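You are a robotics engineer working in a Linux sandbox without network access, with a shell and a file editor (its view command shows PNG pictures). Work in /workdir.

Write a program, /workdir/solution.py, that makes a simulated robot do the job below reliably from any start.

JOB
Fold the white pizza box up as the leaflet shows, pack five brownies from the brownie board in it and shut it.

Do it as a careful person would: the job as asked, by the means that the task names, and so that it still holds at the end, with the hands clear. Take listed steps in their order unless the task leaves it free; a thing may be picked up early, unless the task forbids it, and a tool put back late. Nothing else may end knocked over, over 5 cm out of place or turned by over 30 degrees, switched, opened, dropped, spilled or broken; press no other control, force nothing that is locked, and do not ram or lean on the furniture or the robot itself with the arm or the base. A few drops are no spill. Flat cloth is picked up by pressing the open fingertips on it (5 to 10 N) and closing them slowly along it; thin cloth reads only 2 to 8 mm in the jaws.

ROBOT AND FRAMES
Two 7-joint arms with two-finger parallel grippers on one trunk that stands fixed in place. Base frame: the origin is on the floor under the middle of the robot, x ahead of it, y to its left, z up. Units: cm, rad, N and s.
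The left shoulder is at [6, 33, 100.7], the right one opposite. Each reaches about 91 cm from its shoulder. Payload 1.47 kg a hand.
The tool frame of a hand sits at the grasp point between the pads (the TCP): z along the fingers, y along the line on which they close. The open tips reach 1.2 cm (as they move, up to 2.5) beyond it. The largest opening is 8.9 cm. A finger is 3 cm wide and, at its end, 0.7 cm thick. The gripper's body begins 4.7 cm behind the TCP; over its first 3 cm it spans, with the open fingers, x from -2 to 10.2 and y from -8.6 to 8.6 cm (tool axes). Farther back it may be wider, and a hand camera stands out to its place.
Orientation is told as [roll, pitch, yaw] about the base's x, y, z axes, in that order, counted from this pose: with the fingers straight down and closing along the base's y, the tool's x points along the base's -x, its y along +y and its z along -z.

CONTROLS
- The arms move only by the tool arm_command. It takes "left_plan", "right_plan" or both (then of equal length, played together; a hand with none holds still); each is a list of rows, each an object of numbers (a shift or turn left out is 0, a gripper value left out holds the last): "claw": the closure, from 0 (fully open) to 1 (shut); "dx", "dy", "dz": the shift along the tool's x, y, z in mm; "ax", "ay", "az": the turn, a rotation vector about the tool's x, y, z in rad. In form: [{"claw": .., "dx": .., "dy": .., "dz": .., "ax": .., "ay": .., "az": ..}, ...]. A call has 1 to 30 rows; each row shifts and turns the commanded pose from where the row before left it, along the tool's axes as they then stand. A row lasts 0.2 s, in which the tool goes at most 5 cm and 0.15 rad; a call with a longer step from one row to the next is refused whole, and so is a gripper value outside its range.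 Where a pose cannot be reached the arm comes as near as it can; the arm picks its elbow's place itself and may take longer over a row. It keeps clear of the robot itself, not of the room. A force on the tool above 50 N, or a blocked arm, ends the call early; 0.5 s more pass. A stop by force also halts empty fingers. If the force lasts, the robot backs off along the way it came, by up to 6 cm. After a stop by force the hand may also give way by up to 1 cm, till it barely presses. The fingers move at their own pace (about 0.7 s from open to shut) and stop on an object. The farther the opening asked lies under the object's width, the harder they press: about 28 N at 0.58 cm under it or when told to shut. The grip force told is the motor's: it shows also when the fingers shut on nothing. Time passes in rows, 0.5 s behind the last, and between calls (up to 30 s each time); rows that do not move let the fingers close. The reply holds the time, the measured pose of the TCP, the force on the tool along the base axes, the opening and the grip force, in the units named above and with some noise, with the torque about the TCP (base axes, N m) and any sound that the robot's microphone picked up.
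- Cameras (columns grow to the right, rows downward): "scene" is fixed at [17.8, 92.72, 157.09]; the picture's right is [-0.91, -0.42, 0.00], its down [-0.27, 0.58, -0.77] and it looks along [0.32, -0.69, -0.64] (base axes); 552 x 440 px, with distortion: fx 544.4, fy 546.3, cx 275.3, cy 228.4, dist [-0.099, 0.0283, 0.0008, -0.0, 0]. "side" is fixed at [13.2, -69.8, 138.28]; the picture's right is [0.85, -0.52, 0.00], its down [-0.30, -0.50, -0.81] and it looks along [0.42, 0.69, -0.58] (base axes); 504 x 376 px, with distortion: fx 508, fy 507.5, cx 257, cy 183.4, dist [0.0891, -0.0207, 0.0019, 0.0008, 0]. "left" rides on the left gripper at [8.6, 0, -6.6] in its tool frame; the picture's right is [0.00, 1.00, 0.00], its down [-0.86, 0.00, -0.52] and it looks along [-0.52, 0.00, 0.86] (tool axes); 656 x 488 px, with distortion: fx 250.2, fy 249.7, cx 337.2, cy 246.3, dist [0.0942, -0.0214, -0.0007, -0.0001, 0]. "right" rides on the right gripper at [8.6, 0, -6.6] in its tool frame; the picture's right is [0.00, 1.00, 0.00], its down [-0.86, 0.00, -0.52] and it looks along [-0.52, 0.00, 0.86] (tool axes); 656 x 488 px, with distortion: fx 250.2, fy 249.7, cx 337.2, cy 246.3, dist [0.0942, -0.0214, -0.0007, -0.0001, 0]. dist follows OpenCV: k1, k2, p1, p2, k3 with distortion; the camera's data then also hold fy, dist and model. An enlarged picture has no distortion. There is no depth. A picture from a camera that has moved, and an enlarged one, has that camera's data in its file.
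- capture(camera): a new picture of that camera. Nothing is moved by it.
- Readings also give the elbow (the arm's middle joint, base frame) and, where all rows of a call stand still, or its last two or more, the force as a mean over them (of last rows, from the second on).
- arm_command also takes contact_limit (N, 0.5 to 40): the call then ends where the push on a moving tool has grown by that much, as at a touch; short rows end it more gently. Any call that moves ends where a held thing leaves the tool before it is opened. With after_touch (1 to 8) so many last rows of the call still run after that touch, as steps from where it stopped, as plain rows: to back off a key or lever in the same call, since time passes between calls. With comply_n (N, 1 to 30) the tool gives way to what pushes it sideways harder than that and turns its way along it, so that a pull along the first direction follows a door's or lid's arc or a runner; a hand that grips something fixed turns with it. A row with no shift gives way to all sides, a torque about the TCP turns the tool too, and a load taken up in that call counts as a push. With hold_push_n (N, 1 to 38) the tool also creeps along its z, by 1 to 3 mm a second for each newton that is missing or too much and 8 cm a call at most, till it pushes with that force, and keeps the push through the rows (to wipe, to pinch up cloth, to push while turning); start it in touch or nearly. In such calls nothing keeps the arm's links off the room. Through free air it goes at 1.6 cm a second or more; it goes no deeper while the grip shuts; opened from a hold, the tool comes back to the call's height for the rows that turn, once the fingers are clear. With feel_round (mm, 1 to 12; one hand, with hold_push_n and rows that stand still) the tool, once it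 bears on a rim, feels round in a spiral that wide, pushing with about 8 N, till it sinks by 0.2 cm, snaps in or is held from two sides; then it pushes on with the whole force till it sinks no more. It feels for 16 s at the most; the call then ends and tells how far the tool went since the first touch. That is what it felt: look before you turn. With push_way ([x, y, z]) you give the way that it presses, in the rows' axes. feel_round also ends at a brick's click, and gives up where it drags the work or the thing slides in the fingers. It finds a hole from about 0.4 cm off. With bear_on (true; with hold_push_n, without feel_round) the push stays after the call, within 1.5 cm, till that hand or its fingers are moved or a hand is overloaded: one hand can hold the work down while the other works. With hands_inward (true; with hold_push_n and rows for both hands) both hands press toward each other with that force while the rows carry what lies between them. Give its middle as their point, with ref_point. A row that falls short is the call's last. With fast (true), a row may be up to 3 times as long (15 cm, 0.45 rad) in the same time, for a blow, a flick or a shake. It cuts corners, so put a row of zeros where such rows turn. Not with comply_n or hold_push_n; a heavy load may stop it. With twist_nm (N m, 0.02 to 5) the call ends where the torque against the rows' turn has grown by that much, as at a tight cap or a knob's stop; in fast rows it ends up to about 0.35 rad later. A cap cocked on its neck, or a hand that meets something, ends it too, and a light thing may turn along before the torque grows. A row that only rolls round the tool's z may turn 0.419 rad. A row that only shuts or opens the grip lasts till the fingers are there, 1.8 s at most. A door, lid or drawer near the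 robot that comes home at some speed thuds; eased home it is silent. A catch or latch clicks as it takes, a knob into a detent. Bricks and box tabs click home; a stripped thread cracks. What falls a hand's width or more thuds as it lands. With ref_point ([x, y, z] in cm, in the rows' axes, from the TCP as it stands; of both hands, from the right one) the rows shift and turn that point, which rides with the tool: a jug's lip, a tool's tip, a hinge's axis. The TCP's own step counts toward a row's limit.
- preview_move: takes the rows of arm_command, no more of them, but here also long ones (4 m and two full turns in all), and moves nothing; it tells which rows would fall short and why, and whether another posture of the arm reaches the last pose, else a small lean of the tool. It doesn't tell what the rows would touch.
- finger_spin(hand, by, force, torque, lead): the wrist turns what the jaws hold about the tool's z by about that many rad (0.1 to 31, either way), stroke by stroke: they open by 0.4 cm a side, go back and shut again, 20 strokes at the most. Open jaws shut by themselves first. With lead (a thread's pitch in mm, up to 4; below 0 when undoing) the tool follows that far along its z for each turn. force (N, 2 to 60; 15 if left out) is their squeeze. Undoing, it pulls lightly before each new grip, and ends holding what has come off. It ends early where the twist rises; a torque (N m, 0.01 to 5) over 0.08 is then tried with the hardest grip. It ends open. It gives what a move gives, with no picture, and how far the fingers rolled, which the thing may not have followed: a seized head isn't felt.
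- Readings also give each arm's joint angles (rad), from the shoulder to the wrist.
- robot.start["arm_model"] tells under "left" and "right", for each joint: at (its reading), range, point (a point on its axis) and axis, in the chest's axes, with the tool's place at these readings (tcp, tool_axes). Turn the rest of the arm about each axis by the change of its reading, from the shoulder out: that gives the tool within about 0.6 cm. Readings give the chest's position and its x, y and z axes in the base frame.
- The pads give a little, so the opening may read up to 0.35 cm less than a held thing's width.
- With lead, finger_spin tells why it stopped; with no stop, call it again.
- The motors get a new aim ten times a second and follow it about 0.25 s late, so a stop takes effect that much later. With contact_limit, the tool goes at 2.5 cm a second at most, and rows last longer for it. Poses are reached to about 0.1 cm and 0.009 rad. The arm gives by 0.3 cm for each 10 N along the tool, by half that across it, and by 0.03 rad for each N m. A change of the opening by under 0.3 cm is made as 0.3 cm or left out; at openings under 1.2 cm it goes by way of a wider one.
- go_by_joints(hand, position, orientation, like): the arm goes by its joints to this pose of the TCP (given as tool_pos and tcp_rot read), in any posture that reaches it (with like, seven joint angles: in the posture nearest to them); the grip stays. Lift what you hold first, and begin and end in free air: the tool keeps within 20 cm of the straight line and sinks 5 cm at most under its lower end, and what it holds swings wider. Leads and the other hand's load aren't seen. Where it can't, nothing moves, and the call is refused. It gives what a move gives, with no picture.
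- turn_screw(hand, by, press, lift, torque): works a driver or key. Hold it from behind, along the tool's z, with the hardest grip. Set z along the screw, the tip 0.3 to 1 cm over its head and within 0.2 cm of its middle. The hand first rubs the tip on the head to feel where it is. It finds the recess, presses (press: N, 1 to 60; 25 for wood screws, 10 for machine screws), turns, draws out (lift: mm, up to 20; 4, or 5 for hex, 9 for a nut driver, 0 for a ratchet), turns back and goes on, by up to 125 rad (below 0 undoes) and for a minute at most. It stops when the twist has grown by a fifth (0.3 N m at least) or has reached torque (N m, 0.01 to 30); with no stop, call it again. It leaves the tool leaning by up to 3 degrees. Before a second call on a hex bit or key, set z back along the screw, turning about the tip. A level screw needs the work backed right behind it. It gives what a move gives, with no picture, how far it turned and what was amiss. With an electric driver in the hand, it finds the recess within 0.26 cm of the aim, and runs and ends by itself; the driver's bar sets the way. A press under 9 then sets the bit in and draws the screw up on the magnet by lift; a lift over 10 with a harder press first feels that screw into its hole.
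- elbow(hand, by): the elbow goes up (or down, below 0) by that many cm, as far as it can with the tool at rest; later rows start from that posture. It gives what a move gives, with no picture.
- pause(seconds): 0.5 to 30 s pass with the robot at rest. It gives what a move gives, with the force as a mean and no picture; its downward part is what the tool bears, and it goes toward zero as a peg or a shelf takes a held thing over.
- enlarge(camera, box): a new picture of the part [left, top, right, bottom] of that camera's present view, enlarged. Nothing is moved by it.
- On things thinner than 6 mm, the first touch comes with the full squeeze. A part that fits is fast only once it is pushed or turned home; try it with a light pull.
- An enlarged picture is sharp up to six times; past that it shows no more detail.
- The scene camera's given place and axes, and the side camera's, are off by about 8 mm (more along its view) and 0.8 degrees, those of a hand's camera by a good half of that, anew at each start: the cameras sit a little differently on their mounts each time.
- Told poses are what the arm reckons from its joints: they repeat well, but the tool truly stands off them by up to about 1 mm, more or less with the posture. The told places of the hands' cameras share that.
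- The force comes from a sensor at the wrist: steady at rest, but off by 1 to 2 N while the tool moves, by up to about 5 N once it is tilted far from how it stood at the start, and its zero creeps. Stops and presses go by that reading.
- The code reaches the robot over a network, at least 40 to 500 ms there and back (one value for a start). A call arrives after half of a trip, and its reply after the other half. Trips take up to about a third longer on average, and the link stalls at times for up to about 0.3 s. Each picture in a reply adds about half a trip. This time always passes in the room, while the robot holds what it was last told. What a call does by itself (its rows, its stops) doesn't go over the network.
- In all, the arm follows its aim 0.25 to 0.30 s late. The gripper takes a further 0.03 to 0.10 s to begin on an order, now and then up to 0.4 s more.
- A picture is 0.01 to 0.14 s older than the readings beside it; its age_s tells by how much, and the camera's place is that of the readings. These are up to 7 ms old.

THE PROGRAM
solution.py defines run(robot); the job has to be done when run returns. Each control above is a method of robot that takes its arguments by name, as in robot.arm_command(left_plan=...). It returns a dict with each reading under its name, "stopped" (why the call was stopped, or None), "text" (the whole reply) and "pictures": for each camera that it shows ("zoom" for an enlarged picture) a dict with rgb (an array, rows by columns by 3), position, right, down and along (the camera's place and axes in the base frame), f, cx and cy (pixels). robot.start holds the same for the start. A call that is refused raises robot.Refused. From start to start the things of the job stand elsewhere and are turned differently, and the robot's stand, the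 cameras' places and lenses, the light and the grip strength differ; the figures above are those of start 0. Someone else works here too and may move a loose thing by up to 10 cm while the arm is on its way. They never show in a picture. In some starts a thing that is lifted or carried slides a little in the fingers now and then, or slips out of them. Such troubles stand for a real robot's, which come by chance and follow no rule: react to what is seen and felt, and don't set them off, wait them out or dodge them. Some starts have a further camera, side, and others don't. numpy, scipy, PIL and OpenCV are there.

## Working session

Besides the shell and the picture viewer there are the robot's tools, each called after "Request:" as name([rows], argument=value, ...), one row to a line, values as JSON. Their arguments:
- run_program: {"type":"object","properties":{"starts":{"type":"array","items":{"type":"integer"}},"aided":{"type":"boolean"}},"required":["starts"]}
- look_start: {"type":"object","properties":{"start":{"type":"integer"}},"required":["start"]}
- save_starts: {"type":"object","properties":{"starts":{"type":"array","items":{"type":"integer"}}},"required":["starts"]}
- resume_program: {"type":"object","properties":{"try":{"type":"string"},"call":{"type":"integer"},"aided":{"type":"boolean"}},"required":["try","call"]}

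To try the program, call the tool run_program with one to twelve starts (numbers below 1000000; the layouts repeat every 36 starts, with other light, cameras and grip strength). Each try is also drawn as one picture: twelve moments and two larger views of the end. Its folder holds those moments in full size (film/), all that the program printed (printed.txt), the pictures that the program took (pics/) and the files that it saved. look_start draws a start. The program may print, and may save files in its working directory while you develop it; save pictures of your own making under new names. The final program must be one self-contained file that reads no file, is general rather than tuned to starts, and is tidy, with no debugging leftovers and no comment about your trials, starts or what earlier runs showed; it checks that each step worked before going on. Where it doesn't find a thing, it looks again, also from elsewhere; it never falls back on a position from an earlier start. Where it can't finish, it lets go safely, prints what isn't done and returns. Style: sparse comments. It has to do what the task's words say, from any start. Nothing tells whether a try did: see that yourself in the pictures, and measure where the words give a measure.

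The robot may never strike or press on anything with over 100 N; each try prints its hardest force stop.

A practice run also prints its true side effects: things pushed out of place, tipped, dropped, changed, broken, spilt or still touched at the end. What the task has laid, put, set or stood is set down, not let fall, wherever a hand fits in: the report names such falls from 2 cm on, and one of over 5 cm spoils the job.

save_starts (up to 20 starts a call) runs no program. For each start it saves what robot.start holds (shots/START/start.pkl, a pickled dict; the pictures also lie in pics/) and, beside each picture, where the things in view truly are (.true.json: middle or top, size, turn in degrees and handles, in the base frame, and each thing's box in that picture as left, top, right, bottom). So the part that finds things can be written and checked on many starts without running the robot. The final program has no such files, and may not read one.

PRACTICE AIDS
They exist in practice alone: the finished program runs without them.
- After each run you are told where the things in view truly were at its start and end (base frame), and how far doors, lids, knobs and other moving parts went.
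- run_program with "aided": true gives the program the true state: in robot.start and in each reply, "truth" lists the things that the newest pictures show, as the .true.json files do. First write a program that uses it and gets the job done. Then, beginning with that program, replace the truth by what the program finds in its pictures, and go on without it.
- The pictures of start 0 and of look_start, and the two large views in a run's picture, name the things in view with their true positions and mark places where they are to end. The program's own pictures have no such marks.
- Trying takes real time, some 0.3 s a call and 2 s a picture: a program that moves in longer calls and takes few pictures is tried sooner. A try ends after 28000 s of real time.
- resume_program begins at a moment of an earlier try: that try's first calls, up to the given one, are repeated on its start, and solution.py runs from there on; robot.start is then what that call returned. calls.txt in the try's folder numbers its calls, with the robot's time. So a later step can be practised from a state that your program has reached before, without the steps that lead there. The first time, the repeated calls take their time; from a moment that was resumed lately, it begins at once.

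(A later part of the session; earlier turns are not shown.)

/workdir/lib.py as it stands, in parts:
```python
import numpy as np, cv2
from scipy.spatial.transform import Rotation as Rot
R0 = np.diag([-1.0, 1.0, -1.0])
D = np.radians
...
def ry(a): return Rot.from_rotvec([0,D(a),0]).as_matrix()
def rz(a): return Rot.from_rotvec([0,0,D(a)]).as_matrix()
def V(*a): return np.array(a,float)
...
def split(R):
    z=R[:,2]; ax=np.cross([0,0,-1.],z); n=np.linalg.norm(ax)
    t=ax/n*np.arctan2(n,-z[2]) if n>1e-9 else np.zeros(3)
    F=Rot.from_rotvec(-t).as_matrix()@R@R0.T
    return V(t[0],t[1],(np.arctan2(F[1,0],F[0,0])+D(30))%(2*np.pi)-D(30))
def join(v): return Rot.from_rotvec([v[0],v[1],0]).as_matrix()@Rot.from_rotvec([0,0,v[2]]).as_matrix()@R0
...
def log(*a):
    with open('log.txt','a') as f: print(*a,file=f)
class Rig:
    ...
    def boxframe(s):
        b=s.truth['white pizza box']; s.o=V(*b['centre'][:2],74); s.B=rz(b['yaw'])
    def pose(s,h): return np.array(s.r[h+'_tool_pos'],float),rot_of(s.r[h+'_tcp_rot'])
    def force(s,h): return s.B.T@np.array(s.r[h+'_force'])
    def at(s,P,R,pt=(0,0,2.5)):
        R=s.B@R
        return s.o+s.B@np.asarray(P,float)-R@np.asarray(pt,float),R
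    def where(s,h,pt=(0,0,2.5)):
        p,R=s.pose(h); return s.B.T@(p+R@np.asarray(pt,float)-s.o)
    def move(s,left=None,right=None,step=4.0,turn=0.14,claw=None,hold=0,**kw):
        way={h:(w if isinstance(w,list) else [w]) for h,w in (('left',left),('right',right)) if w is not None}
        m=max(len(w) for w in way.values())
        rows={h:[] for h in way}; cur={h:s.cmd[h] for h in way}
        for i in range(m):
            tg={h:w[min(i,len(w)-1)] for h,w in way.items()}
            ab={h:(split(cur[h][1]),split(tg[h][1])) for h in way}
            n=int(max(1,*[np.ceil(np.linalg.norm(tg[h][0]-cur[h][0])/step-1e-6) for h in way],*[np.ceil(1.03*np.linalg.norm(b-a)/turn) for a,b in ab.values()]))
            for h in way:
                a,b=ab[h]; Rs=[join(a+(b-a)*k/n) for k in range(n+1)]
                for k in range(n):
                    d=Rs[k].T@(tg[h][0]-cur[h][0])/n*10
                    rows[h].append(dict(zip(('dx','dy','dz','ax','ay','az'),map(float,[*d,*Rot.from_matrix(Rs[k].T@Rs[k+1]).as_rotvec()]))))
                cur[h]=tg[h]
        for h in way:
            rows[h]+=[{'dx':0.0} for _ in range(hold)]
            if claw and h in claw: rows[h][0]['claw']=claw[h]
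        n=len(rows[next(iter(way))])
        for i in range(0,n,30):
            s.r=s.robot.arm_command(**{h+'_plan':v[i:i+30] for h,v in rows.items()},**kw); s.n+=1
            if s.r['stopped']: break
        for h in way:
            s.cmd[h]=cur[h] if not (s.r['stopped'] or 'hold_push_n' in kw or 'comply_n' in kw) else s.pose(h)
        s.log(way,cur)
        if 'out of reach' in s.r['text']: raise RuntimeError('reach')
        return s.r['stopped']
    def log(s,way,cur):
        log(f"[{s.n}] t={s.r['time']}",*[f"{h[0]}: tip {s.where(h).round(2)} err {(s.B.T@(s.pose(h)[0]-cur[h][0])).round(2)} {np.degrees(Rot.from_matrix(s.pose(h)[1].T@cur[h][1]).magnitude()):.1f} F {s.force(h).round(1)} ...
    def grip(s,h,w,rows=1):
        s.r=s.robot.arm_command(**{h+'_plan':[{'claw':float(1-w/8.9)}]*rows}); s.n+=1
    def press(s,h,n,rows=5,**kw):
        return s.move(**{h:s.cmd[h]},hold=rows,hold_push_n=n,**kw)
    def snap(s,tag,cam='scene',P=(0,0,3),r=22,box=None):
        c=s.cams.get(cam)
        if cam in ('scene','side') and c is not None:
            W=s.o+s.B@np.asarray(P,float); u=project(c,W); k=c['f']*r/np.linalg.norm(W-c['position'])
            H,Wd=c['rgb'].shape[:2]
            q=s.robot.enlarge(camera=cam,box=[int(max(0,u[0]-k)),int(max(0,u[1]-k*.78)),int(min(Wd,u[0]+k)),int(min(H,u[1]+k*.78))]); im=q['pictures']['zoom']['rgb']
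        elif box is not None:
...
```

```bash
cd /workdir
cat > e.py <<'E'
def run(robot):
    np.set_printoptions(suppress=True,linewidth=200)
    g=Rig(robot); g.o=V(45.7,9.95,74); g.B=rz(0)
    RR=ry(-40)@rz(180)@R0; pt=(1.55,0,2.5)
    A=lambda x,z: g.at((x,-6,z),RR,pt)
    def P(tag):
        w=g.where('right',pt); F=g.force('right')-F0
        log('P',tag,w[[0,2]].round(2),F[[0,2]].round(1))
    g.move(right=A(-17,3))
    g.move(right=A(-15.5,-1.3),hold=3); F0=g.force('right')
    r=4.2
    def C(a): return A(-9.15-r*np.cos(D(a)),.15+r*np.sin(D(a)))
    st=[-20]
    def to(a,hold=0):
        g.move(right=[C(b) for b in np.linspace(st[0],a,int(abs(a-st[0])/10)+2)[1:]],hold=hold); st[0]=a
    g.move(right=C(-20),step=1)
    to(95); to(20,3); g.snap('quick',cam='right')
    to(95,3); P('held0'); g.snap('held',cam='right'); g.r=robot.pause(seconds=5); P('held5'); g.r=robot.pause(seconds=25); P('held30')
    to(20,3); g.snap('after30',cam='right')
    for i in range(4): to(95); to(30)
    to(95,3); P('cyc'); to(20,3); g.snap('cycles',cam='right')
    for a in (130,150,165,175):
        to(a,3); P(a); g.snap(f'h{a}',cam='right'); to(a-90,3); g.snap(f'r{a}',cam='right')
E
cat lib.py e.py > solution.py
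```

```text
(no output)
```

Request:
resume_program(try="runs/015_start24", call=12, aided=true)

```text
start 24: the program ran to its end; ended at 119 s after 39 calls; force stops 2, the hardest at 64 N; side effects: sale box is still touched; picture: runs/017_start24/film.png
truly, at the start (base frame, cm): white pizza box middle [52.1, 10.0, 74.1], turned 0.0 degrees; brownie middle [64.8, -31.1, 75.9], turned 97.0 degrees; white pizza box inside top [52.1, 10.1, 74.3], turned 0.0 degrees; brownie middle [63.6, -23.8, 75.9], turned 105.0 degrees; brownie middle [56.5, -32.5, 75.9], turned 96.0 degrees; brownie middle [47.5, -30.3, 75.9], turned 100.0 degrees; brownie middle [55.2, -25.2, 75.9], turned 102.0 degrees; white pizza box left side middle [40.4, 9.9, 74.1], turned to 0.0 degrees (shut 90.0, open 0.0); white pizza box left back ear middle [40.4, 22.1, 74.1], turned to 0.0 degrees (shut 90.0, open 0.0); white pizza box left front ear middle [40.5, -2.3, 74.1], turned to -0.0 degrees (shut 90.0, open 0.0); white pizza box back wall middle [52.1, 22.2, 74.1], turned to -0.0 degrees (shut 90.0, open 0.0); white pizza box front wall middle [52.2, -2.3, 74.1], turned to -0.0 degrees (shut 90.0, open 0.0); white pizza box wall top middle [52.2, -5.1, 74.1], turned to -0.0 degrees (shut 90.0, open 0.0); white pizza box right side middle [63.8, 10.0, 74.1], turned to 0.0 degrees (shut 90.0, open 0.0); white pizza box inner wall middle [52.2, -8.0, 74.1], turned to 0.0 degrees (shut 90.0, open 0.0); white pizza box right back ear middle [63.8, 22.2, 74.1], turned to 0.0 degrees (shut 90.0, open 0.0)
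truly, at the end (base frame, cm): white pizza box middle [47.1, 10.4, 74.1], turned 4.0 degrees; brownie middle [64.8, -31.1, 75.9], turned 97.0 degrees; white pizza box inside top [47.1, 10.6, 74.3], turned 4.0 degrees; brownie middle [63.6, -23.8, 75.9], turned 105.0 degrees; brownie middle [56.5, -32.5, 75.9], turned 96.0 degrees; brownie middle [47.5, -30.3, 75.9], turned 100.0 degrees; brownie middle [55.2, -25.2, 75.9], turned 102.0 degrees; white pizza box back wall middle [46.3, 22.6, 74.1], turned to 0.0 degrees (shut 90.0, open 0.0); white pizza box left side middle [37.5, 9.7, 76.7], turned to 79.8 degrees (shut 90.0, open 0.0); white pizza box left front ear middle [38.3, -2.5, 76.7], turned to -0.8 degrees (shut 90.0, open 0.0); white pizza box left back ear middle [36.7, 21.9, 76.7], turned to -0.8 degrees (shut 90.0, open 0.0); white pizza box right back ear middle [58.0, 23.3, 74.2], turned to 0.1 degrees (shut 90.0, open 0.0); white pizza box right side middle [58.8, 11.2, 74.2], turned to 0.0 degrees (shut 90.0, open 0.0); white pizza box front wall middle [47.9, -1.8, 74.2], turned to 0.0 degrees (shut 90.0, open 0.0); white pizza box lid middle [45.5, 34.3, 74.1], turned to -0.0 degrees (shut 90.0, open 0.0); white pizza box wall top middle [48.1, -4.7, 74.2], turned to -0.0 degrees (shut 90.0, open 0.0)
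truly, parts that move: white pizza box left side turns from 90 (shut) to 0 (open) degrees: 0 at the start, 0 to 140.2 on the way, 79.8 at the end; white pizza box left back ear turns from 90 (shut) to 0 (open) degrees: 0 at the start, -11.5 to 0 on the way, -0.8 at the end; white pizza box left front ear turns from 90 (shut) to 0 (open) degrees: -0 at the start, -11.6 to -0 on the way, -0.8 at the end; white pizza box back wall turns from 90 (shut) to 0 (open) degrees: -0 at the start, -0 to -0 on the way, 0 at the end; white pizza box front wall turns from 90 (shut) to 0 (open) degrees: -0 at the start, -0 to -0 on the way, 0 at the end; white pizza box wall top turns from 90 (shut) to 0 (open) degrees: -0 at the start, -0 to -0 on the way, -0 at the end; white pizza box right side turns from 90 (shut) to 0 (open) degrees: 0 at the start, 0 to 0 on the way, 0 at the end; white pizza box inner wall turns from 90 (shut) to 0 (open) degrees: 0 at the start, 0 to 0 on the way, -0 at the end
```

```bash
cd /workdir; ./L | grep -E '^P|SNAP|reach' | cut -c1-300
```

```text
[6] SNAP quick {'left side': 46.4} [([45.7, 10.0, 74.1], 0.0, 0)]
P held0 [-8.86  4.41] [-3.2 -1.4]
[8] SNAP held {'left side': 94.0} [([45.8, 10.0, 74.1], 0.0, 0)]
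P held5 [-8.83  4.42] [-2.7 -1.6]
P held30 [-8.81  4.42] [-2.6 -1.6]
[10] SNAP after30 {'left side': 53.1} [([45.9, 10.0, 74.1], 0.0, 0)]
P cyc [-8.77  4.42] [-2.7 -0.3]
[21] SNAP cycles {'left side': 53.1} [([46.0, 10.0, 74.1], 0.0, 0)]
P 130 [-6.4   3.61] [-2.3  2.7]
[23] SNAP h130 {'left side': 125.9} [([46.0, 10.0, 74.1], 0.0, 0)]
[25] SNAP r130 {'left side': 65.5} [([46.0, 10.0, 74.1], 0.0, 0)]
P 150 [-5.7   2.82] [-7.8 15.4]
[27] SNAP h150 {'left side': 140.2, 'left front ear': -11.6, 'left back ear': -11.5} [([46.0, 10.0, 74.1], 0.0, 0)]
[29] SNAP r150 {'left side': 74.8, 'left front ear': -0.8, 'left back ear': -0.7} [([46.0, 10.0, 74.1], 0.0, 0)]
P 165 [-5.56  2.9 ] [-2.5  4.7]
[31] SNAP h165 {'left side': 138.6, 'left front ear': -8.8, 'left back ear': -8.8} [([46.2, 10.1, 74.1], 1.0, 0)]
[33] SNAP r165 {'left side': 78.6, 'left front ear': -0.9, 'left back ear': -0.9} [([46.3, 10.1, 74.1], 1.0, 0)]
P 175 [-5.39  2.64] [-1.9  5. ]
[35] SNAP h175 {'left side': 135.5, 'left front ear': -4.1, 'left back ear': -4.0} [([46.7, 10.3, 74.1], 2.0, 0)]
[37] SNAP r175 {'left side': 79.8, 'left front ear': -0.8, 'left back ear': -0.8} [([47.1, 10.4, 74.1], 4.0, 0)]
```

```bash
cd /workdir
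python3 - <<'E'
s=open('lib.py').read()
a=s.index("    def move(s,"); b=s.index("    def log(s")
s=s[:a]+'''    def move(s,left=None,right=None,step=4.0,turn=0.14,claw=None,hold=0,**kw):
        way={h:(w if isinstance(w,list) else [w]) for h,w in (('left',left),('right',right)) if w is not None}
        m=max(len(w) for w in way.values())
        path={h:[s.cmd[h]] for h in way}; cl={h:{} for h in way}
        for i in range(m):
            tg={h:w[min(i,len(w)-1)] for h,w in way.items()}
            ab={h:(split(path[h][-1][1]),split(tg[h][1])) for h in way}
            n=int(max(1,*[np.ceil(np.linalg.norm(tg[h][0]-path[h][-1][0])/step-1e-6) for h in way],*[np.ceil(1.03*np.linalg.norm(b-a)/turn) for a,b in ab.values()]))
            for h in way:
                a,b=ab[h]; p=path[h][-1][0]
                if len(tg[h])>2: cl[h][len(path[h])-1]=1-tg[h][2]/8.9
                path[h]+=[(p+(tg[h][0]-p)*k/n,join(a+(b-a)*k/n)) for k in range(1,n+1)]
        rows={}
        for h in way:
            path[h]+=[path[h][-1]]*hold
            rows[h]=[dict(zip(('dx','dy','dz','ax','ay','az'),map(float,[*(A.T@(q-p)*10).round(4),*Rot.from_matrix(A.T@B).as_rotvec().round(6)]))) for (p,A),(q,B) in zip(path[h],path[h][1:])]
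            if claw and h in claw: rows[h][0]['claw']=claw[h]
            for k,c in cl[h].items(): rows[h][k]['claw']=float(np.clip(c,0,1))
        n=len(rows[next(iter(way))])
        for i in range(0,n,30):
            s.r=s.robot.arm_command(**{h+'_plan':v[i:i+30] for h,v in rows.items()},**kw); s.n+=1
            if s.r['stopped']: break
        for h in way:
            s.cmd[h]=path[h][-1]
            if s.r['stopped'] and "row's line" in s.r['stopped']:
                P=np.array([p for p,_ in path[h]]); q=s.pose(h)[0]; d=P[1:]-P[:-1]
                t=np.clip(((q-P[:-1])*d).sum(1)/((d*d).sum(1)+1e-12),0,1); C=P[:-1]+d*t[:,None]; k=np.argmin(np.linalg.norm(C-q,axis=1))
                a,b=split(path[h][k][1]),split(path[h][k+1][1]); s.cmd[h]=(C[k],join(a+(b-a)*t[k]))
            elif s.r['stopped'] or 'hold_push_n' in kw or 'comply_n' in kw: s.cmd[h]=s.pose(h)
            with open('data.pkl','ab') as f: pickle.dump((h,s.cmd[h],s.pose(h),s.r[h+'_joint angles'],s.r[h+'_force'],s.r[h+'_moment'],hold,s.r['stopped']),f)
        s.log(way,{h:path[h][-1] for h in way})
        if 'out of reach' in s.r['text']: raise RuntimeError('reach')
        return s.r['stopped']
    def shift(s,h,d,**kw):
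        return s.move(**{h:(s.cmd[h][0]+s.B@np.asarray(d,float),s.cmd[h][1])},**kw)
    def save(s):
        with open('state.pkl','ab') as f: pickle.dump((s.n,s.cmd,s.o,s.B),f)
'''+s[b:]
s=s.replace("import numpy as np, cv2","import numpy as np, cv2, pickle")
s=s.replace("        s.log(way,{h:path[h][-1] for h in way})\n","        s.log(way,{h:path[h][-1] for h in way}); s.save()\n")
open('lib.py','w').write(s)
E
cat > ops.py <<'E'
UP=V(0,0,1)
def lean(toward,deg):
    t=np.asarray(toward,float); return Rot.from_rotvec(np.cross(UP,t/np.linalg.norm(t))*D(deg)).as_matrix()
def hold(g,h,P,R,n=30,side=(0,0)):
    P=V(*P,0)
    g.move(**{h:g.at(P+1.0*UP,R)},hold=2); g.F0=g.force(h)
    g.move(**{h:g.at(P+(.35-n/40)*UP,R)},step=.5)
    steer(g,h,n,side); steer(g,h,n,side)
def steer(g,h,n,side):
    F=g.force(h)-g.F0; e=V(-side[0],-side[1],n)-F
    if np.abs(e).max()>1.5: g.shift(h,-e/22,step=.5)
def edge_lift(g,h,H,o,L,yaw,top=45,push=12):
    H=V(*H,.15); o=V(*o,0); R=rz(yaw)@R0
    pt=V(-1.55*np.sign(R[:,0]@o),0,2.5)
    A=lambda P: g.at(P,R,pt)
    g.move(**{h:[A(H+o*(L+.9)+UP*7),A(H+o*(L+.9)+UP*.6)]},hold=2); F0=g.force(h)
    g.move(**{h:A(H+o*(L+.6)-UP*.2)},step=.4)
    d=.35
    for i in range(3):
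        g.move(**{h:A(H+o*(L-d)-UP*.17)},step=.4)
        f=(g.force(h)-F0)@o
        if f>push-1: break
        d+=(push-f)/20
    log('edge',g.where(h,pt).round(2),d,(g.force(h)-F0).round(1))
    u=lambda a: o*np.cos(D(a))+UP*np.sin(D(a))
    n=lambda a: -o*np.sin(D(a))+UP*np.cos(D(a))
    def C(a): return A(H+u(a)*(L-d)-n(a)*.15)
    for grp in ((4,8,12),(16,20,25),(30,35,40,top)):
        g.move(**{h:[C(a) for a in grp]},step=.5); F=g.force(h)-F0; a=grp[-1]; w=g.where(h,pt)-H
        log('arc',a,'r,ang',np.hypot(w@o,w[2]).round(2),np.degrees(np.arctan2(w[2],w@o)).round(1),'Fr,Ft',(F@u(a)).round(1),(F@n(a)).round(1))
    g.move(**{h:[A(H+u(20)*(L-d)),A(H+u(20)*(L+1.5))]},step=1)
def sweep(g,h,H,o,L,yaw,a0,a1,lam=15,s=.9,wait=4):
    H=V(*H,.15); o=V(*o,0); R=lean(o,lam)@rz(yaw)@R0
    pt=V(-1.55*np.sign(R[:,0]@o),0,2.5)
    A=lambda P: g.at(P,R,pt)
    u=lambda a: o*np.cos(D(a))+UP*np.sin(D(a))
    n=lambda a: -o*np.sin(D(a))+UP*np.cos(D(a))
    def C(a):
        P=H+u(a)*L-n(a)*.15-s*u(max(a,90-lam)); P[2]=max(P[2],3.1*np.sin(D(lam))+.1); return P
    g.move(**{h:A(C(a0)+o*1.2)},hold=2); F0=g.force(h)
    for grp in (np.linspace(a0,70,8),np.linspace(80,a1,7)):
        g.move(**{h:[A(C(a)) for a in grp]},step=1); F=g.force(h)-F0; a=grp[-1]
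        log('sweep',a,'Fr,Ft',(F@u(a)).round(1),(F@n(a)).round(1))
    g.snap('held',cam=h)
    g.r=g.robot.pause(seconds=wait); g.n+=1
    g.move(**{h:[A(C(a)) for a in np.linspace(a1,60,6)]+[A(C(60)+o*1.0),A(C(60)+o*1.5+UP*6)]})
E
cat > e.py <<'E'
def run(robot):
    np.set_printoptions(suppress=True,linewidth=200)
    g=Rig(robot); g.boxframe()
    RH=lean((0,-1,0),30)@rz(180)@R0
    g.move(right=g.at((0,-5,10),RH),left=g.at((-15,6,14),rz(180)@R0),claw={'left':1,'right':1})
    hold(g,'right',(0,-5),RH,30,(-5,0))
    edge_lift(g,'left',(-9.15,4),(-1,0),5.13,180)
    g.snap('near1',cam='left')
    sweep(g,'left',(-9.15,4),(-1,0),5.13,180,18,140)
    g.snap('near2',cam='left'); g.boxframe()
    g.move(left=g.at((0,14,14),rz(90)@R0)); g.move(left=g.at((15,6,12),R0))
    steer(g,'right',30,(5,0))
    edge_lift(g,'left',(9.15,4),(1,0),5.13,0)
    g.snap('far1',cam='left')
    sweep(g,'left',(9.15,4),(1,0),5.13,0,18,140)
    g.snap('far2',cam='left')
E
cat lib.py ops.py e.py > solution.py
```

```text
(no output)
```

Request:
run_program(starts=[24], aided=true)

```text
start 24: the program ran to its end; ended at 70 s after 42 calls; force stops 0; side effects: sale box is still touched; picture: runs/018_start24/film.png
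truly, at the start (base frame, cm): white pizza box middle [52.1, 10.0, 74.1], turned 0.0 degrees; brownie middle [64.8, -31.1, 75.9], turned 97.0 degrees; white pizza box inside top [52.1, 10.1, 74.3], turned 0.0 degrees; brownie middle [63.6, -23.8, 75.9], turned 105.0 degrees; brownie middle [56.5, -32.5, 75.9], turned 96.0 degrees; brownie middle [47.5, -30.3, 75.9], turned 100.0 degrees; brownie middle [55.2, -25.2, 75.9], turned 102.0 degrees; white pizza box left side middle [40.4, 9.9, 74.1], turned to 0.0 degrees (shut 90.0, open 0.0); white pizza box left back ear middle [40.4, 22.1, 74.1], turned to 0.0 degrees (shut 90.0, open 0.0); white pizza box left front ear middle [40.5, -2.3, 74.1], turned to -0.0 degrees (shut 90.0, open 0.0); white pizza box back wall middle [52.1, 22.2, 74.1], turned to -0.0 degrees (shut 90.0, open 0.0); white pizza box front wall middle [52.2, -2.3, 74.1], turned to -0.0 degrees (shut 90.0, open 0.0); white pizza box wall top middle [52.2, -5.1, 74.1], turned to -0.0 degrees (shut 90.0, open 0.0); white pizza box right side middle [63.8, 10.0, 74.1], turned to 0.0 degrees (shut 90.0, open 0.0); white pizza box inner wall middle [52.2, -8.0, 74.1], turned to 0.0 degrees (shut 90.0, open 0.0); white pizza box right back ear middle [63.8, 22.2, 74.1], turned to 0.0 degrees (shut 90.0, open 0.0)
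truly, at the end (base frame, cm): white pizza box middle [52.2, 10.1, 74.1], turned 0.0 degrees; brownie middle [64.8, -31.1, 75.9], turned 97.0 degrees; white pizza box inside top [52.2, 10.3, 74.3], turned 0.0 degrees; brownie middle [63.6, -23.8, 75.9], turned 105.0 degrees; brownie middle [56.5, -32.5, 75.9], turned 96.0 degrees; brownie middle [47.5, -30.3, 75.9], turned 100.0 degrees; brownie middle [55.2, -25.2, 75.9], turned 102.0 degrees; white pizza box front wall middle [52.2, -2.1, 74.2], turned to 0.0 degrees (shut 90.0, open 0.0); white pizza box wall top middle [52.3, -5.0, 74.2], turned to -0.0 degrees (shut 90.0, open 0.0); white pizza box inner wall middle [52.3, -7.8, 74.2], turned to -0.0 degrees (shut 90.0, open 0.0); white pizza box right side middle [63.9, 10.2, 74.3], turned to 2.8 degrees (shut 90.0, open 0.0); white pizza box left front ear middle [40.5, -2.2, 74.2], turned to 0.0 degrees (shut 90.0, open 0.0); white pizza box left side middle [40.4, 10.1, 74.2], turned to 0.0 degrees (shut 90.0, open 0.0); white pizza box right front ear middle [63.9, -2.1, 74.3], turned to 0.0 degrees (shut 90.0, open 0.0); white pizza box right back ear middle [63.8, 22.4, 74.3], turned to 0.0 degrees (shut 90.0, open 0.0); box leaflet middle [85.2, 11.5, 87.3], turned -95.0 degrees
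truly, parts that move: white pizza box left side turns from 90 (shut) to 0 (open) degrees: 0 at the start, 0 to 5.5 on the way, 0 at the end; white pizza box left back ear turns from 90 (shut) to 0 (open) degrees: 0 at the start, 0 to 0 on the way, 0 at the end; white pizza box left front ear turns from 90 (shut) to 0 (open) degrees: -0 at the start, -0 to -0 on the way, 0 at the end; white pizza box back wall turns from 90 (shut) to 0 (open) degrees: -0 at the start, -0 to -0 on the way, 0 at the end; white pizza box front wall turns from 90 (shut) to 0 (open) degrees: -0 at the start, -0 to -0 on the way, 0 at the end; white pizza box wall top turns from 90 (shut) to 0 (open) degrees: -0 at the start, -0 to -0 on the way, -0 at the end; white pizza box right side turns from 90 (shut) to 0 (open) degrees: 0 at the start, 0 to 10.5 on the way, 2.8 at the end; white pizza box inner wall turns from 90 (shut) to 0 (open) degrees: 0 at the start, 0 to 0 on the way, -0 at the end
```

```bash
cd /workdir; ./L | sed -n 2,5p; ./L | grep -E '^edge|^arc|^sweep|SNAP|reach' | cut -c1-400
```

```text
[2] t=7.1 r: tip [-0.07 -5.    0.98] err [-0.08  0.   -0.02] 0.3 F [-0.3 -1.   0. ] w 0.0 
[3] t=8.4 r: tip [ 0.04 -4.96  0.33] err [0.02 0.04 0.72] 0.4 F [-3.7 -3.5 12.9] w 0.0 
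[4] t=9.4 r: tip [ 0.03 -4.95  0.3 ] err [0.38 0.14 1.46] 0.9 F [-3.6 -6.5 24.8] w 0.0 
[5] t=10.5 r: tip [ 0.03 -4.96  0.3 ] err [0.74 0.37 1.7 ] 1.5 F [ 3.5 -1.1 24.1] w 0.0 
edge [-14.1    4.03  -0.06] 0.865 [-12.9   1.6   9.8]
arc 12 r,ang 4.81 3.4 Fr,Ft 7.1 -2.9
arc 25 r,ang 4.32 21.8 Fr,Ft -0.0 -0.1
arc 45 r,ang 4.25 42.9 Fr,Ft 0.1 -0.3
[15] SNAP near1 {} [([52.3, 10.0, 74.1], -1.0, 0)]
sweep 70.0 Fr,Ft 0.1 -0.6
sweep 140.0 Fr,Ft -0.1 -0.2
[19] SNAP held {} [([52.3, 10.0, 74.1], 0.0, 0)]
[22] SNAP near2 {} [([52.3, 10.0, 74.1], 0.0, 0)]
edge [14.14  4.12  0.1 ] 0.7549999999999999 [10.   0.3  0.1]
arc 12 r,ang 4.86 8.6 Fr,Ft 10.1 -4.2
arc 25 r,ang 4.31 21.5 Fr,Ft 0.4 0.3
arc 45 r,ang 4.3 41.4 Fr,Ft 0.1 -0.1
[35] SNAP far1 {'right side': 2.8} [([52.1, 10.1, 74.1], 0.0, 0)]
sweep 70.0 Fr,Ft -1.5 0.3
sweep 140.0 Fr,Ft -0.3 1.1
[39] SNAP held {'right side': 2.8} [([52.2, 10.1, 74.1], 0.0, 0)]
[42] SNAP far2 {'right side': 2.8} [([52.2, 10.1, 74.1], 0.0, 0)]
```

```bash
cd /workdir && ls && cat lib.py && cat ops.py && cat e.py
```

```text
L
cam.py
e.py
e_keep.py
lib.py
ops.py
pics
runs
shots
show.py
solution.py
start0
tr.py
v
Joint 7 limit: yaw (rz(yaw)@R0) must be in ~[30,330] right, ~[-40,300] left (unwrapped, positive!); yaw180: camera to +x; yaw 90: camera to -y; yaw 270: camera to +y.
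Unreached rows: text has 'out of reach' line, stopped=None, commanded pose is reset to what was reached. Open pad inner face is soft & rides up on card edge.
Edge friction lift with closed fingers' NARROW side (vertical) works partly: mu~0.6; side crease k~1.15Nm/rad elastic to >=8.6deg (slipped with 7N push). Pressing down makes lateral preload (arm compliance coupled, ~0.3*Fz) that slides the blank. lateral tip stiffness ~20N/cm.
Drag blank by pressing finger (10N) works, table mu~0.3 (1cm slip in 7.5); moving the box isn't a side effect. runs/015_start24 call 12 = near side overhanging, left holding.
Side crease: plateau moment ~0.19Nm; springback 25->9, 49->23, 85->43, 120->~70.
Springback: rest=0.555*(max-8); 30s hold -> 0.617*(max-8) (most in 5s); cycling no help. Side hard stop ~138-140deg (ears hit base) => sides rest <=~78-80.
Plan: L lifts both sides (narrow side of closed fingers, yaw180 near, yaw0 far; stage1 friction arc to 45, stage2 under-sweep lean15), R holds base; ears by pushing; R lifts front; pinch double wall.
import numpy as np, cv2, pickle
from scipy.spatial.transform import Rotation as Rot

R0 = np.diag([-1.0, 1.0, -1.0])
D = np.radians
def rot_of(rpy): return Rot.from_euler('xyz', rpy).as_matrix() @ R0
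def rpy_of(R): return Rot.from_matrix(R @ R0.T).as_euler('xyz')
def rx(a): return Rot.from_rotvec([D(a),0,0]).as_matrix()
def ry(a): return Rot.from_rotvec([0,D(a),0]).as_matrix()
def rz(a): return Rot.from_rotvec([0,0,D(a)]).as_matrix()
def V(*a): return np.array(a,float)
def tip_z(w): return 2.5+1.13*(np.sqrt(30.25-(w/2-1)**2)-5.41)
def split(R):
    z=R[:,2]; ax=np.cross([0,0,-1.],z); n=np.linalg.norm(ax)
    t=ax/n*np.arctan2(n,-z[2]) if n>1e-9 else np.zeros(3)
    F=Rot.from_rotvec(-t).as_matrix()@R@R0.T
    return V(t[0],t[1],(np.arctan2(F[1,0],F[0,0])+D(30))%(2*np.pi)-D(30))
def join(v): return Rot.from_rotvec([v[0],v[1],0]).as_matrix()@Rot.from_rotvec([0,0,v[2]]).as_matrix()@R0
def project(c,P):
    d=np.asarray(P,float)-c['position']
    z=d@c['along']; z=np.where(z>1e-3,z,1e-3)
    x=d@c['right']/z;y=d@c['down']/z
    if 'dist' in c:
        k1,k2,p1,p2,k3=c['dist']; r2=np.minimum(x*x+y*y,3.5)
        g=1+k1*r2+k2*r2**2+k3*r2**3
        x,y=x*g+2*p1*x*y+p2*(r2+2*x*x),y*g+p1*(r2+2*y*y)+2*p2*x*y
    return np.stack([c['cx']+c['f']*x,c['cy']+c.get('fy',c['f'])*y],-1)
_LOG=[]
def log(*a):
    with open('log.txt','a') as f: print(*a,file=f)
class Rig:
    def __init__(s,robot):
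        s.robot=robot; s.r=robot.start; s.cmd={}; s.cams=dict(robot.start.get('pictures',{})); s.truth={}; s.n=0
        s.note(robot.start)
        for h in ('left','right'): s.cmd[h]=s.pose(h)
        s.o=V(0,0,74); s.B=np.eye(3)
    def note(s,r):
        for t in r.get('truth',[]) or []: s.truth[t['name'].replace('white pizza box ','')]=t
    def boxframe(s):
        b=s.truth['white pizza box']; s.o=V(*b['centre'][:2],74); s.B=rz(b['yaw'])
    def pose(s,h): return np.array(s.r[h+'_tool_pos'],float),rot_of(s.r[h+'_tcp_rot'])
    def force(s,h): return s.B.T@np.array(s.r[h+'_force'])
    def at(s,P,R,pt=(0,0,2.5)):
        R=s.B@R
        return s.o+s.B@np.asarray(P,float)-R@np.asarray(pt,float),R
    def where(s,h,pt=(0,0,2.5)):
        p,R=s.pose(h); return s.B.T@(p+R@np.asarray(pt,float)-s.o)
    def move(s,left=None,right=None,step=4.0,turn=0.14,claw=None,hold=0,**kw):
        way={h:(w if isinstance(w,list) else [w]) for h,w in (('left',left),('right',right)) if w is not None}
        m=max(len(w) for w in way.values())
        path={h:[s.cmd[h]] for h in way}; cl={h:{} for h in way}
        for i in range(m):
            tg={h:w[min(i,len(w)-1)] for h,w in way.items()}
            ab={h:(split(path[h][-1][1]),split(tg[h][1])) for h in way}
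            n=int(max(1,*[np.ceil(np.linalg.norm(tg[h][0]-path[h][-1][0])/step-1e-6) for h in way],*[np.ceil(1.03*np.linalg.norm(b-a)/turn) for a,b in ab.values()]))
            for h in way:
                a,b=ab[h]; p=path[h][-1][0]
                if len(tg[h])>2: cl[h][len(path[h])-1]=1-tg[h][2]/8.9
                path[h]+=[(p+(tg[h][0]-p)*k/n,join(a+(b-a)*k/n)) for k in range(1,n+1)]
        rows={}
        for h in way:
            path[h]+=[path[h][-1]]*hold
            rows[h]=[dict(zip(('dx','dy','dz','ax','ay','az'),map(float,[*(A.T@(q-p)*10).round(4),*Rot.from_matrix(A.T@B).as_rotvec().round(6)]))) for (p,A),(q,B) in zip(path[h],path[h][1:])]
            if claw and h in claw: rows[h][0]['claw']=claw[h]
            for k,c in cl[h].items(): rows[h][k]['claw']=float(np.clip(c,0,1))
        n=len(rows[next(iter(way))])
        for i in range(0,n,30):
            s.r=s.robot.arm_command(**{h+'_plan':v[i:i+30] for h,v in rows.items()},**kw); s.n+=1
            if s.r['stopped']: break
        for h in way:
            s.cmd[h]=path[h][-1]
            if s.r['stopped'] and "row's line" in s.r['stopped']:
                P=np.array([p for p,_ in path[h]]); q=s.pose(h)[0]; d=P[1:]-P[:-1]
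                t=np.clip(((q-P[:-1])*d).sum(1)/((d*d).sum(1)+1e-12),0,1); C=P[:-1]+d*t[:,None]; k=np.argmin(np.linalg.norm(C-q,axis=1))
                a,b=split(path[h][k][1]),split(path[h][k+1][1]); s.cmd[h]=(C[k],join(a+(b-a)*t[k]))
            elif s.r['stopped'] or 'hold_push_n' in kw or 'comply_n' in kw: s.cmd[h]=s.pose(h)
            with open('data.pkl','ab') as f: pickle.dump((h,s.cmd[h],s.pose(h),s.r[h+'_joint angles'],s.r[h+'_force'],s.r[h+'_moment'],hold,s.r['stopped']),f)
        s.log(way,{h:path[h][-1] for h in way}); s.save()
        if 'out of reach' in s.r['text']: raise RuntimeError('reach')
        return s.r['stopped']
    def shift(s,h,d,**kw):
        return s.move(**{h:(s.cmd[h][0]+s.B@np.asarray(d,float),s.cmd[h][1])},**kw)
    def save(s):
        with open('state.pkl','ab') as f: pickle.dump((s.n,s.cmd,s.o,s.B),f)
    def log(s,way,cur):
        log(f"[{s.n}] t={s.r['time']}",*[f"{h[0]}: tip {s.where(h).round(2)} err {(s.B.T@(s.pose(h)[0]-cur[h][0])).round(2)} {np.degrees(Rot.from_matrix(s.pose(h)[1].T@cur[h][1]).magnitude()):.1f} F {s.force(h).round(1)} w {s.r[h+'_width']}" for h in way],(s.r['stopped'] or '')[:70],*[l[:400] for l in s.r['text'].split('\n') if not (l.startswith(('time:','chest ','left_','right_','stopped in')) or 'joints allow' in l)])
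    def grip(s,h,w,rows=1):
        s.r=s.robot.arm_command(**{h+'_plan':[{'claw':float(1-w/8.9)}]*rows}); s.n+=1
    def press(s,h,n,rows=5,**kw):
        return s.move(**{h:s.cmd[h]},hold=rows,hold_push_n=n,**kw)
    def snap(s,tag,cam='scene',P=(0,0,3),r=22,box=None):
        c=s.cams.get(cam)
        if cam in ('scene','side') and c is not None:
            W=s.o+s.B@np.asarray(P,float); u=project(c,W); k=c['f']*r/np.linalg.norm(W-c['position'])
            H,Wd=c['rgb'].shape[:2]
            q=s.robot.enlarge(camera=cam,box=[int(max(0,u[0]-k)),int(max(0,u[1]-k*.78)),int(min(Wd,u[0]+k)),int(min(H,u[1]+k*.78))]); im=q['pictures']['zoom']['rgb']
        elif box is not None:
            q=s.robot.enlarge(camera=cam,box=box); im=q['pictures']['zoom']['rgb'][::-1,::-1]
        else:
            q=s.robot.capture(camera=cam); im=q['pictures'][cam]['rgb']; s.cams[cam]=q['pictures'][cam]
            if cam in ('scene','side'): s.n+=1; return s.snap(tag,cam,P,r)
        s.n+=1; s.note(q)
        cv2.imwrite(f'snap_{s.n:03d}_{tag}.png',np.ascontiguousarray(im[:,:,::-1]))
        T=q.get('truth') or []
        log(f'[{s.n}] SNAP',tag,{t['name'][16:]:t['now'] for t in T if 'now' in t and abs(t['now'])>0.5},[(t['centre'],t['yaw'],t['tilt']) for t in T if t['name']=='white pizza box'])
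UP=V(0,0,1)
def lean(toward,deg):
    t=np.asarray(toward,float); return Rot.from_rotvec(np.cross(UP,t/np.linalg.norm(t))*D(deg)).as_matrix()
def hold(g,h,P,R,n=30,side=(0,0)):
    P=V(*P,0)
    g.move(**{h:g.at(P+1.0*UP,R)},hold=2); g.F0=g.force(h)
    g.move(**{h:g.at(P+(.35-n/40)*UP,R)},step=.5)
    steer(g,h,n,side); steer(g,h,n,side)
def steer(g,h,n,side):
    F=g.force(h)-g.F0; e=V(-side[0],-side[1],n)-F
    if np.abs(e).max()>1.5: g.shift(h,-e/22,step=.5)
def edge_lift(g,h,H,o,L,yaw,top=45,push=12):
    H=V(*H,.15); o=V(*o,0); R=rz(yaw)@R0
    pt=V(-1.55*np.sign(R[:,0]@o),0,2.5)
    A=lambda P: g.at(P,R,pt)
    g.move(**{h:[A(H+o*(L+.9)+UP*7),A(H+o*(L+.9)+UP*.6)]},hold=2); F0=g.force(h)
    g.move(**{h:A(H+o*(L+.6)-UP*.2)},step=.4)
    d=.35
    for i in range(3):
        g.move(**{h:A(H+o*(L-d)-UP*.17)},step=.4)
        f=(g.force(h)-F0)@o
        if f>push-1: break
        d+=(push-f)/20
    log('edge',g.where(h,pt).round(2),d,(g.force(h)-F0).round(1))
    u=lambda a: o*np.cos(D(a))+UP*np.sin(D(a))
    n=lambda a: -o*np.sin(D(a))+UP*np.cos(D(a))
    def C(a): return A(H+u(a)*(L-d)-n(a)*.15)
    for grp in ((4,8,12),(16,20,25),(30,35,40,top)):
        g.move(**{h:[C(a) for a in grp]},step=.5); F=g.force(h)-F0; a=grp[-1]; w=g.where(h,pt)-H
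        log('arc',a,'r,ang',np.hypot(w@o,w[2]).round(2),np.degrees(np.arctan2(w[2],w@o)).round(1),'Fr,Ft',(F@u(a)).round(1),(F@n(a)).round(1))
    g.move(**{h:[A(H+u(20)*(L-d)),A(H+u(20)*(L+1.5))]},step=1)
def sweep(g,h,H,o,L,yaw,a0,a1,lam=15,s=.9,wait=4):
    H=V(*H,.15); o=V(*o,0); R=lean(o,lam)@rz(yaw)@R0
    pt=V(-1.55*np.sign(R[:,0]@o),0,2.5)
    A=lambda P: g.at(P,R,pt)
    u=lambda a: o*np.cos(D(a))+UP*np.sin(D(a))
    n=lambda a: -o*np.sin(D(a))+UP*np.cos(D(a))
    def C(a):
        P=H+u(a)*L-n(a)*.15-s*u(max(a,90-lam)); P[2]=max(P[2],3.1*np.sin(D(lam))+.1); return P
    g.move(**{h:A(C(a0)+o*1.2)},hold=2); F0=g.force(h)
    for grp in (np.linspace(a0,70,8),np.linspace(80,a1,7)):
        g.move(**{h:[A(C(a)) for a in grp]},step=1); F=g.force(h)-F0; a=grp[-1]
        log('sweep',a,'Fr,Ft',(F@u(a)).round(1),(F@n(a)).round(1))
    g.snap('held',cam=h)
    g.r=g.robot.pause(seconds=wait); g.n+=1
    g.move(**{h:[A(C(a)) for a in np.linspace(a1,60,6)]+[A(C(60)+o*1.0),A(C(60)+o*1.5+UP*6)]})
def run(robot):
    np.set_printoptions(suppress=True,linewidth=200)
    g=Rig(robot); g.boxframe()
    RH=lean((0,-1,0),30)@rz(180)@R0
    g.move(right=g.at((0,-5,10),RH),left=g.at((-15,6,14),rz(180)@R0),claw={'left':1,'right':1})
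    hold(g,'right',(0,-5),RH,30,(-5,0))
    edge_lift(g,'left',(-9.15,4),(-1,0),5.13,180)
    g.snap('near1',cam='left')
    sweep(g,'left',(-9.15,4),(-1,0),5.13,180,18,140)
    g.snap('near2',cam='left'); g.boxframe()
    g.move(left=g.at((0,14,14),rz(90)@R0)); g.move(left=g.at((15,6,12),R0))
    steer(g,'right',30,(5,0))
    edge_lift(g,'left',(9.15,4),(1,0),5.13,0)
    g.snap('far1',cam='left')
    sweep(g,'left',(9.15,4),(1,0),5.13,0,18,140)
    g.snap('far2',cam='left')
```

View /workdir/start0/pics/000_scene.png

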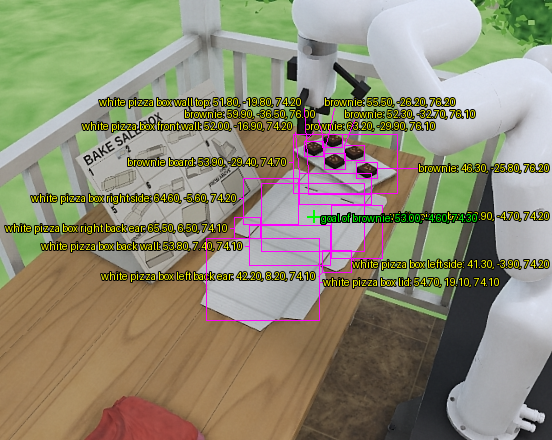

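```bash
cd /workdir && ls v | head -100; ls runs; ls runs/018_start24; nproc; free -g
```

```text
a.png
left0.png
left1.png
left2.png
scene0.png
scene1.png
scene2.png
003_start0
004_start24
005_start24
006_start24
007_start24
008_start24
009_start24
010_start24
011_start24
012_start24
013_start24
014_start24
015_start24
016_start24
017_start24
018_start24
calls.txt
data.pkl
film
film.png
log.txt
pics
printed.txt
snap_015_near1.png
snap_019_held.png
snap_022_near2.png
snap_035_far1.png
snap_039_held.png
snap_042_far2.png
solution.py
state.pkl
2
               total        used        free      shared  buff/cache   available
Mem:               3           0           3           0           0           3
Swap:              0           0           0
```

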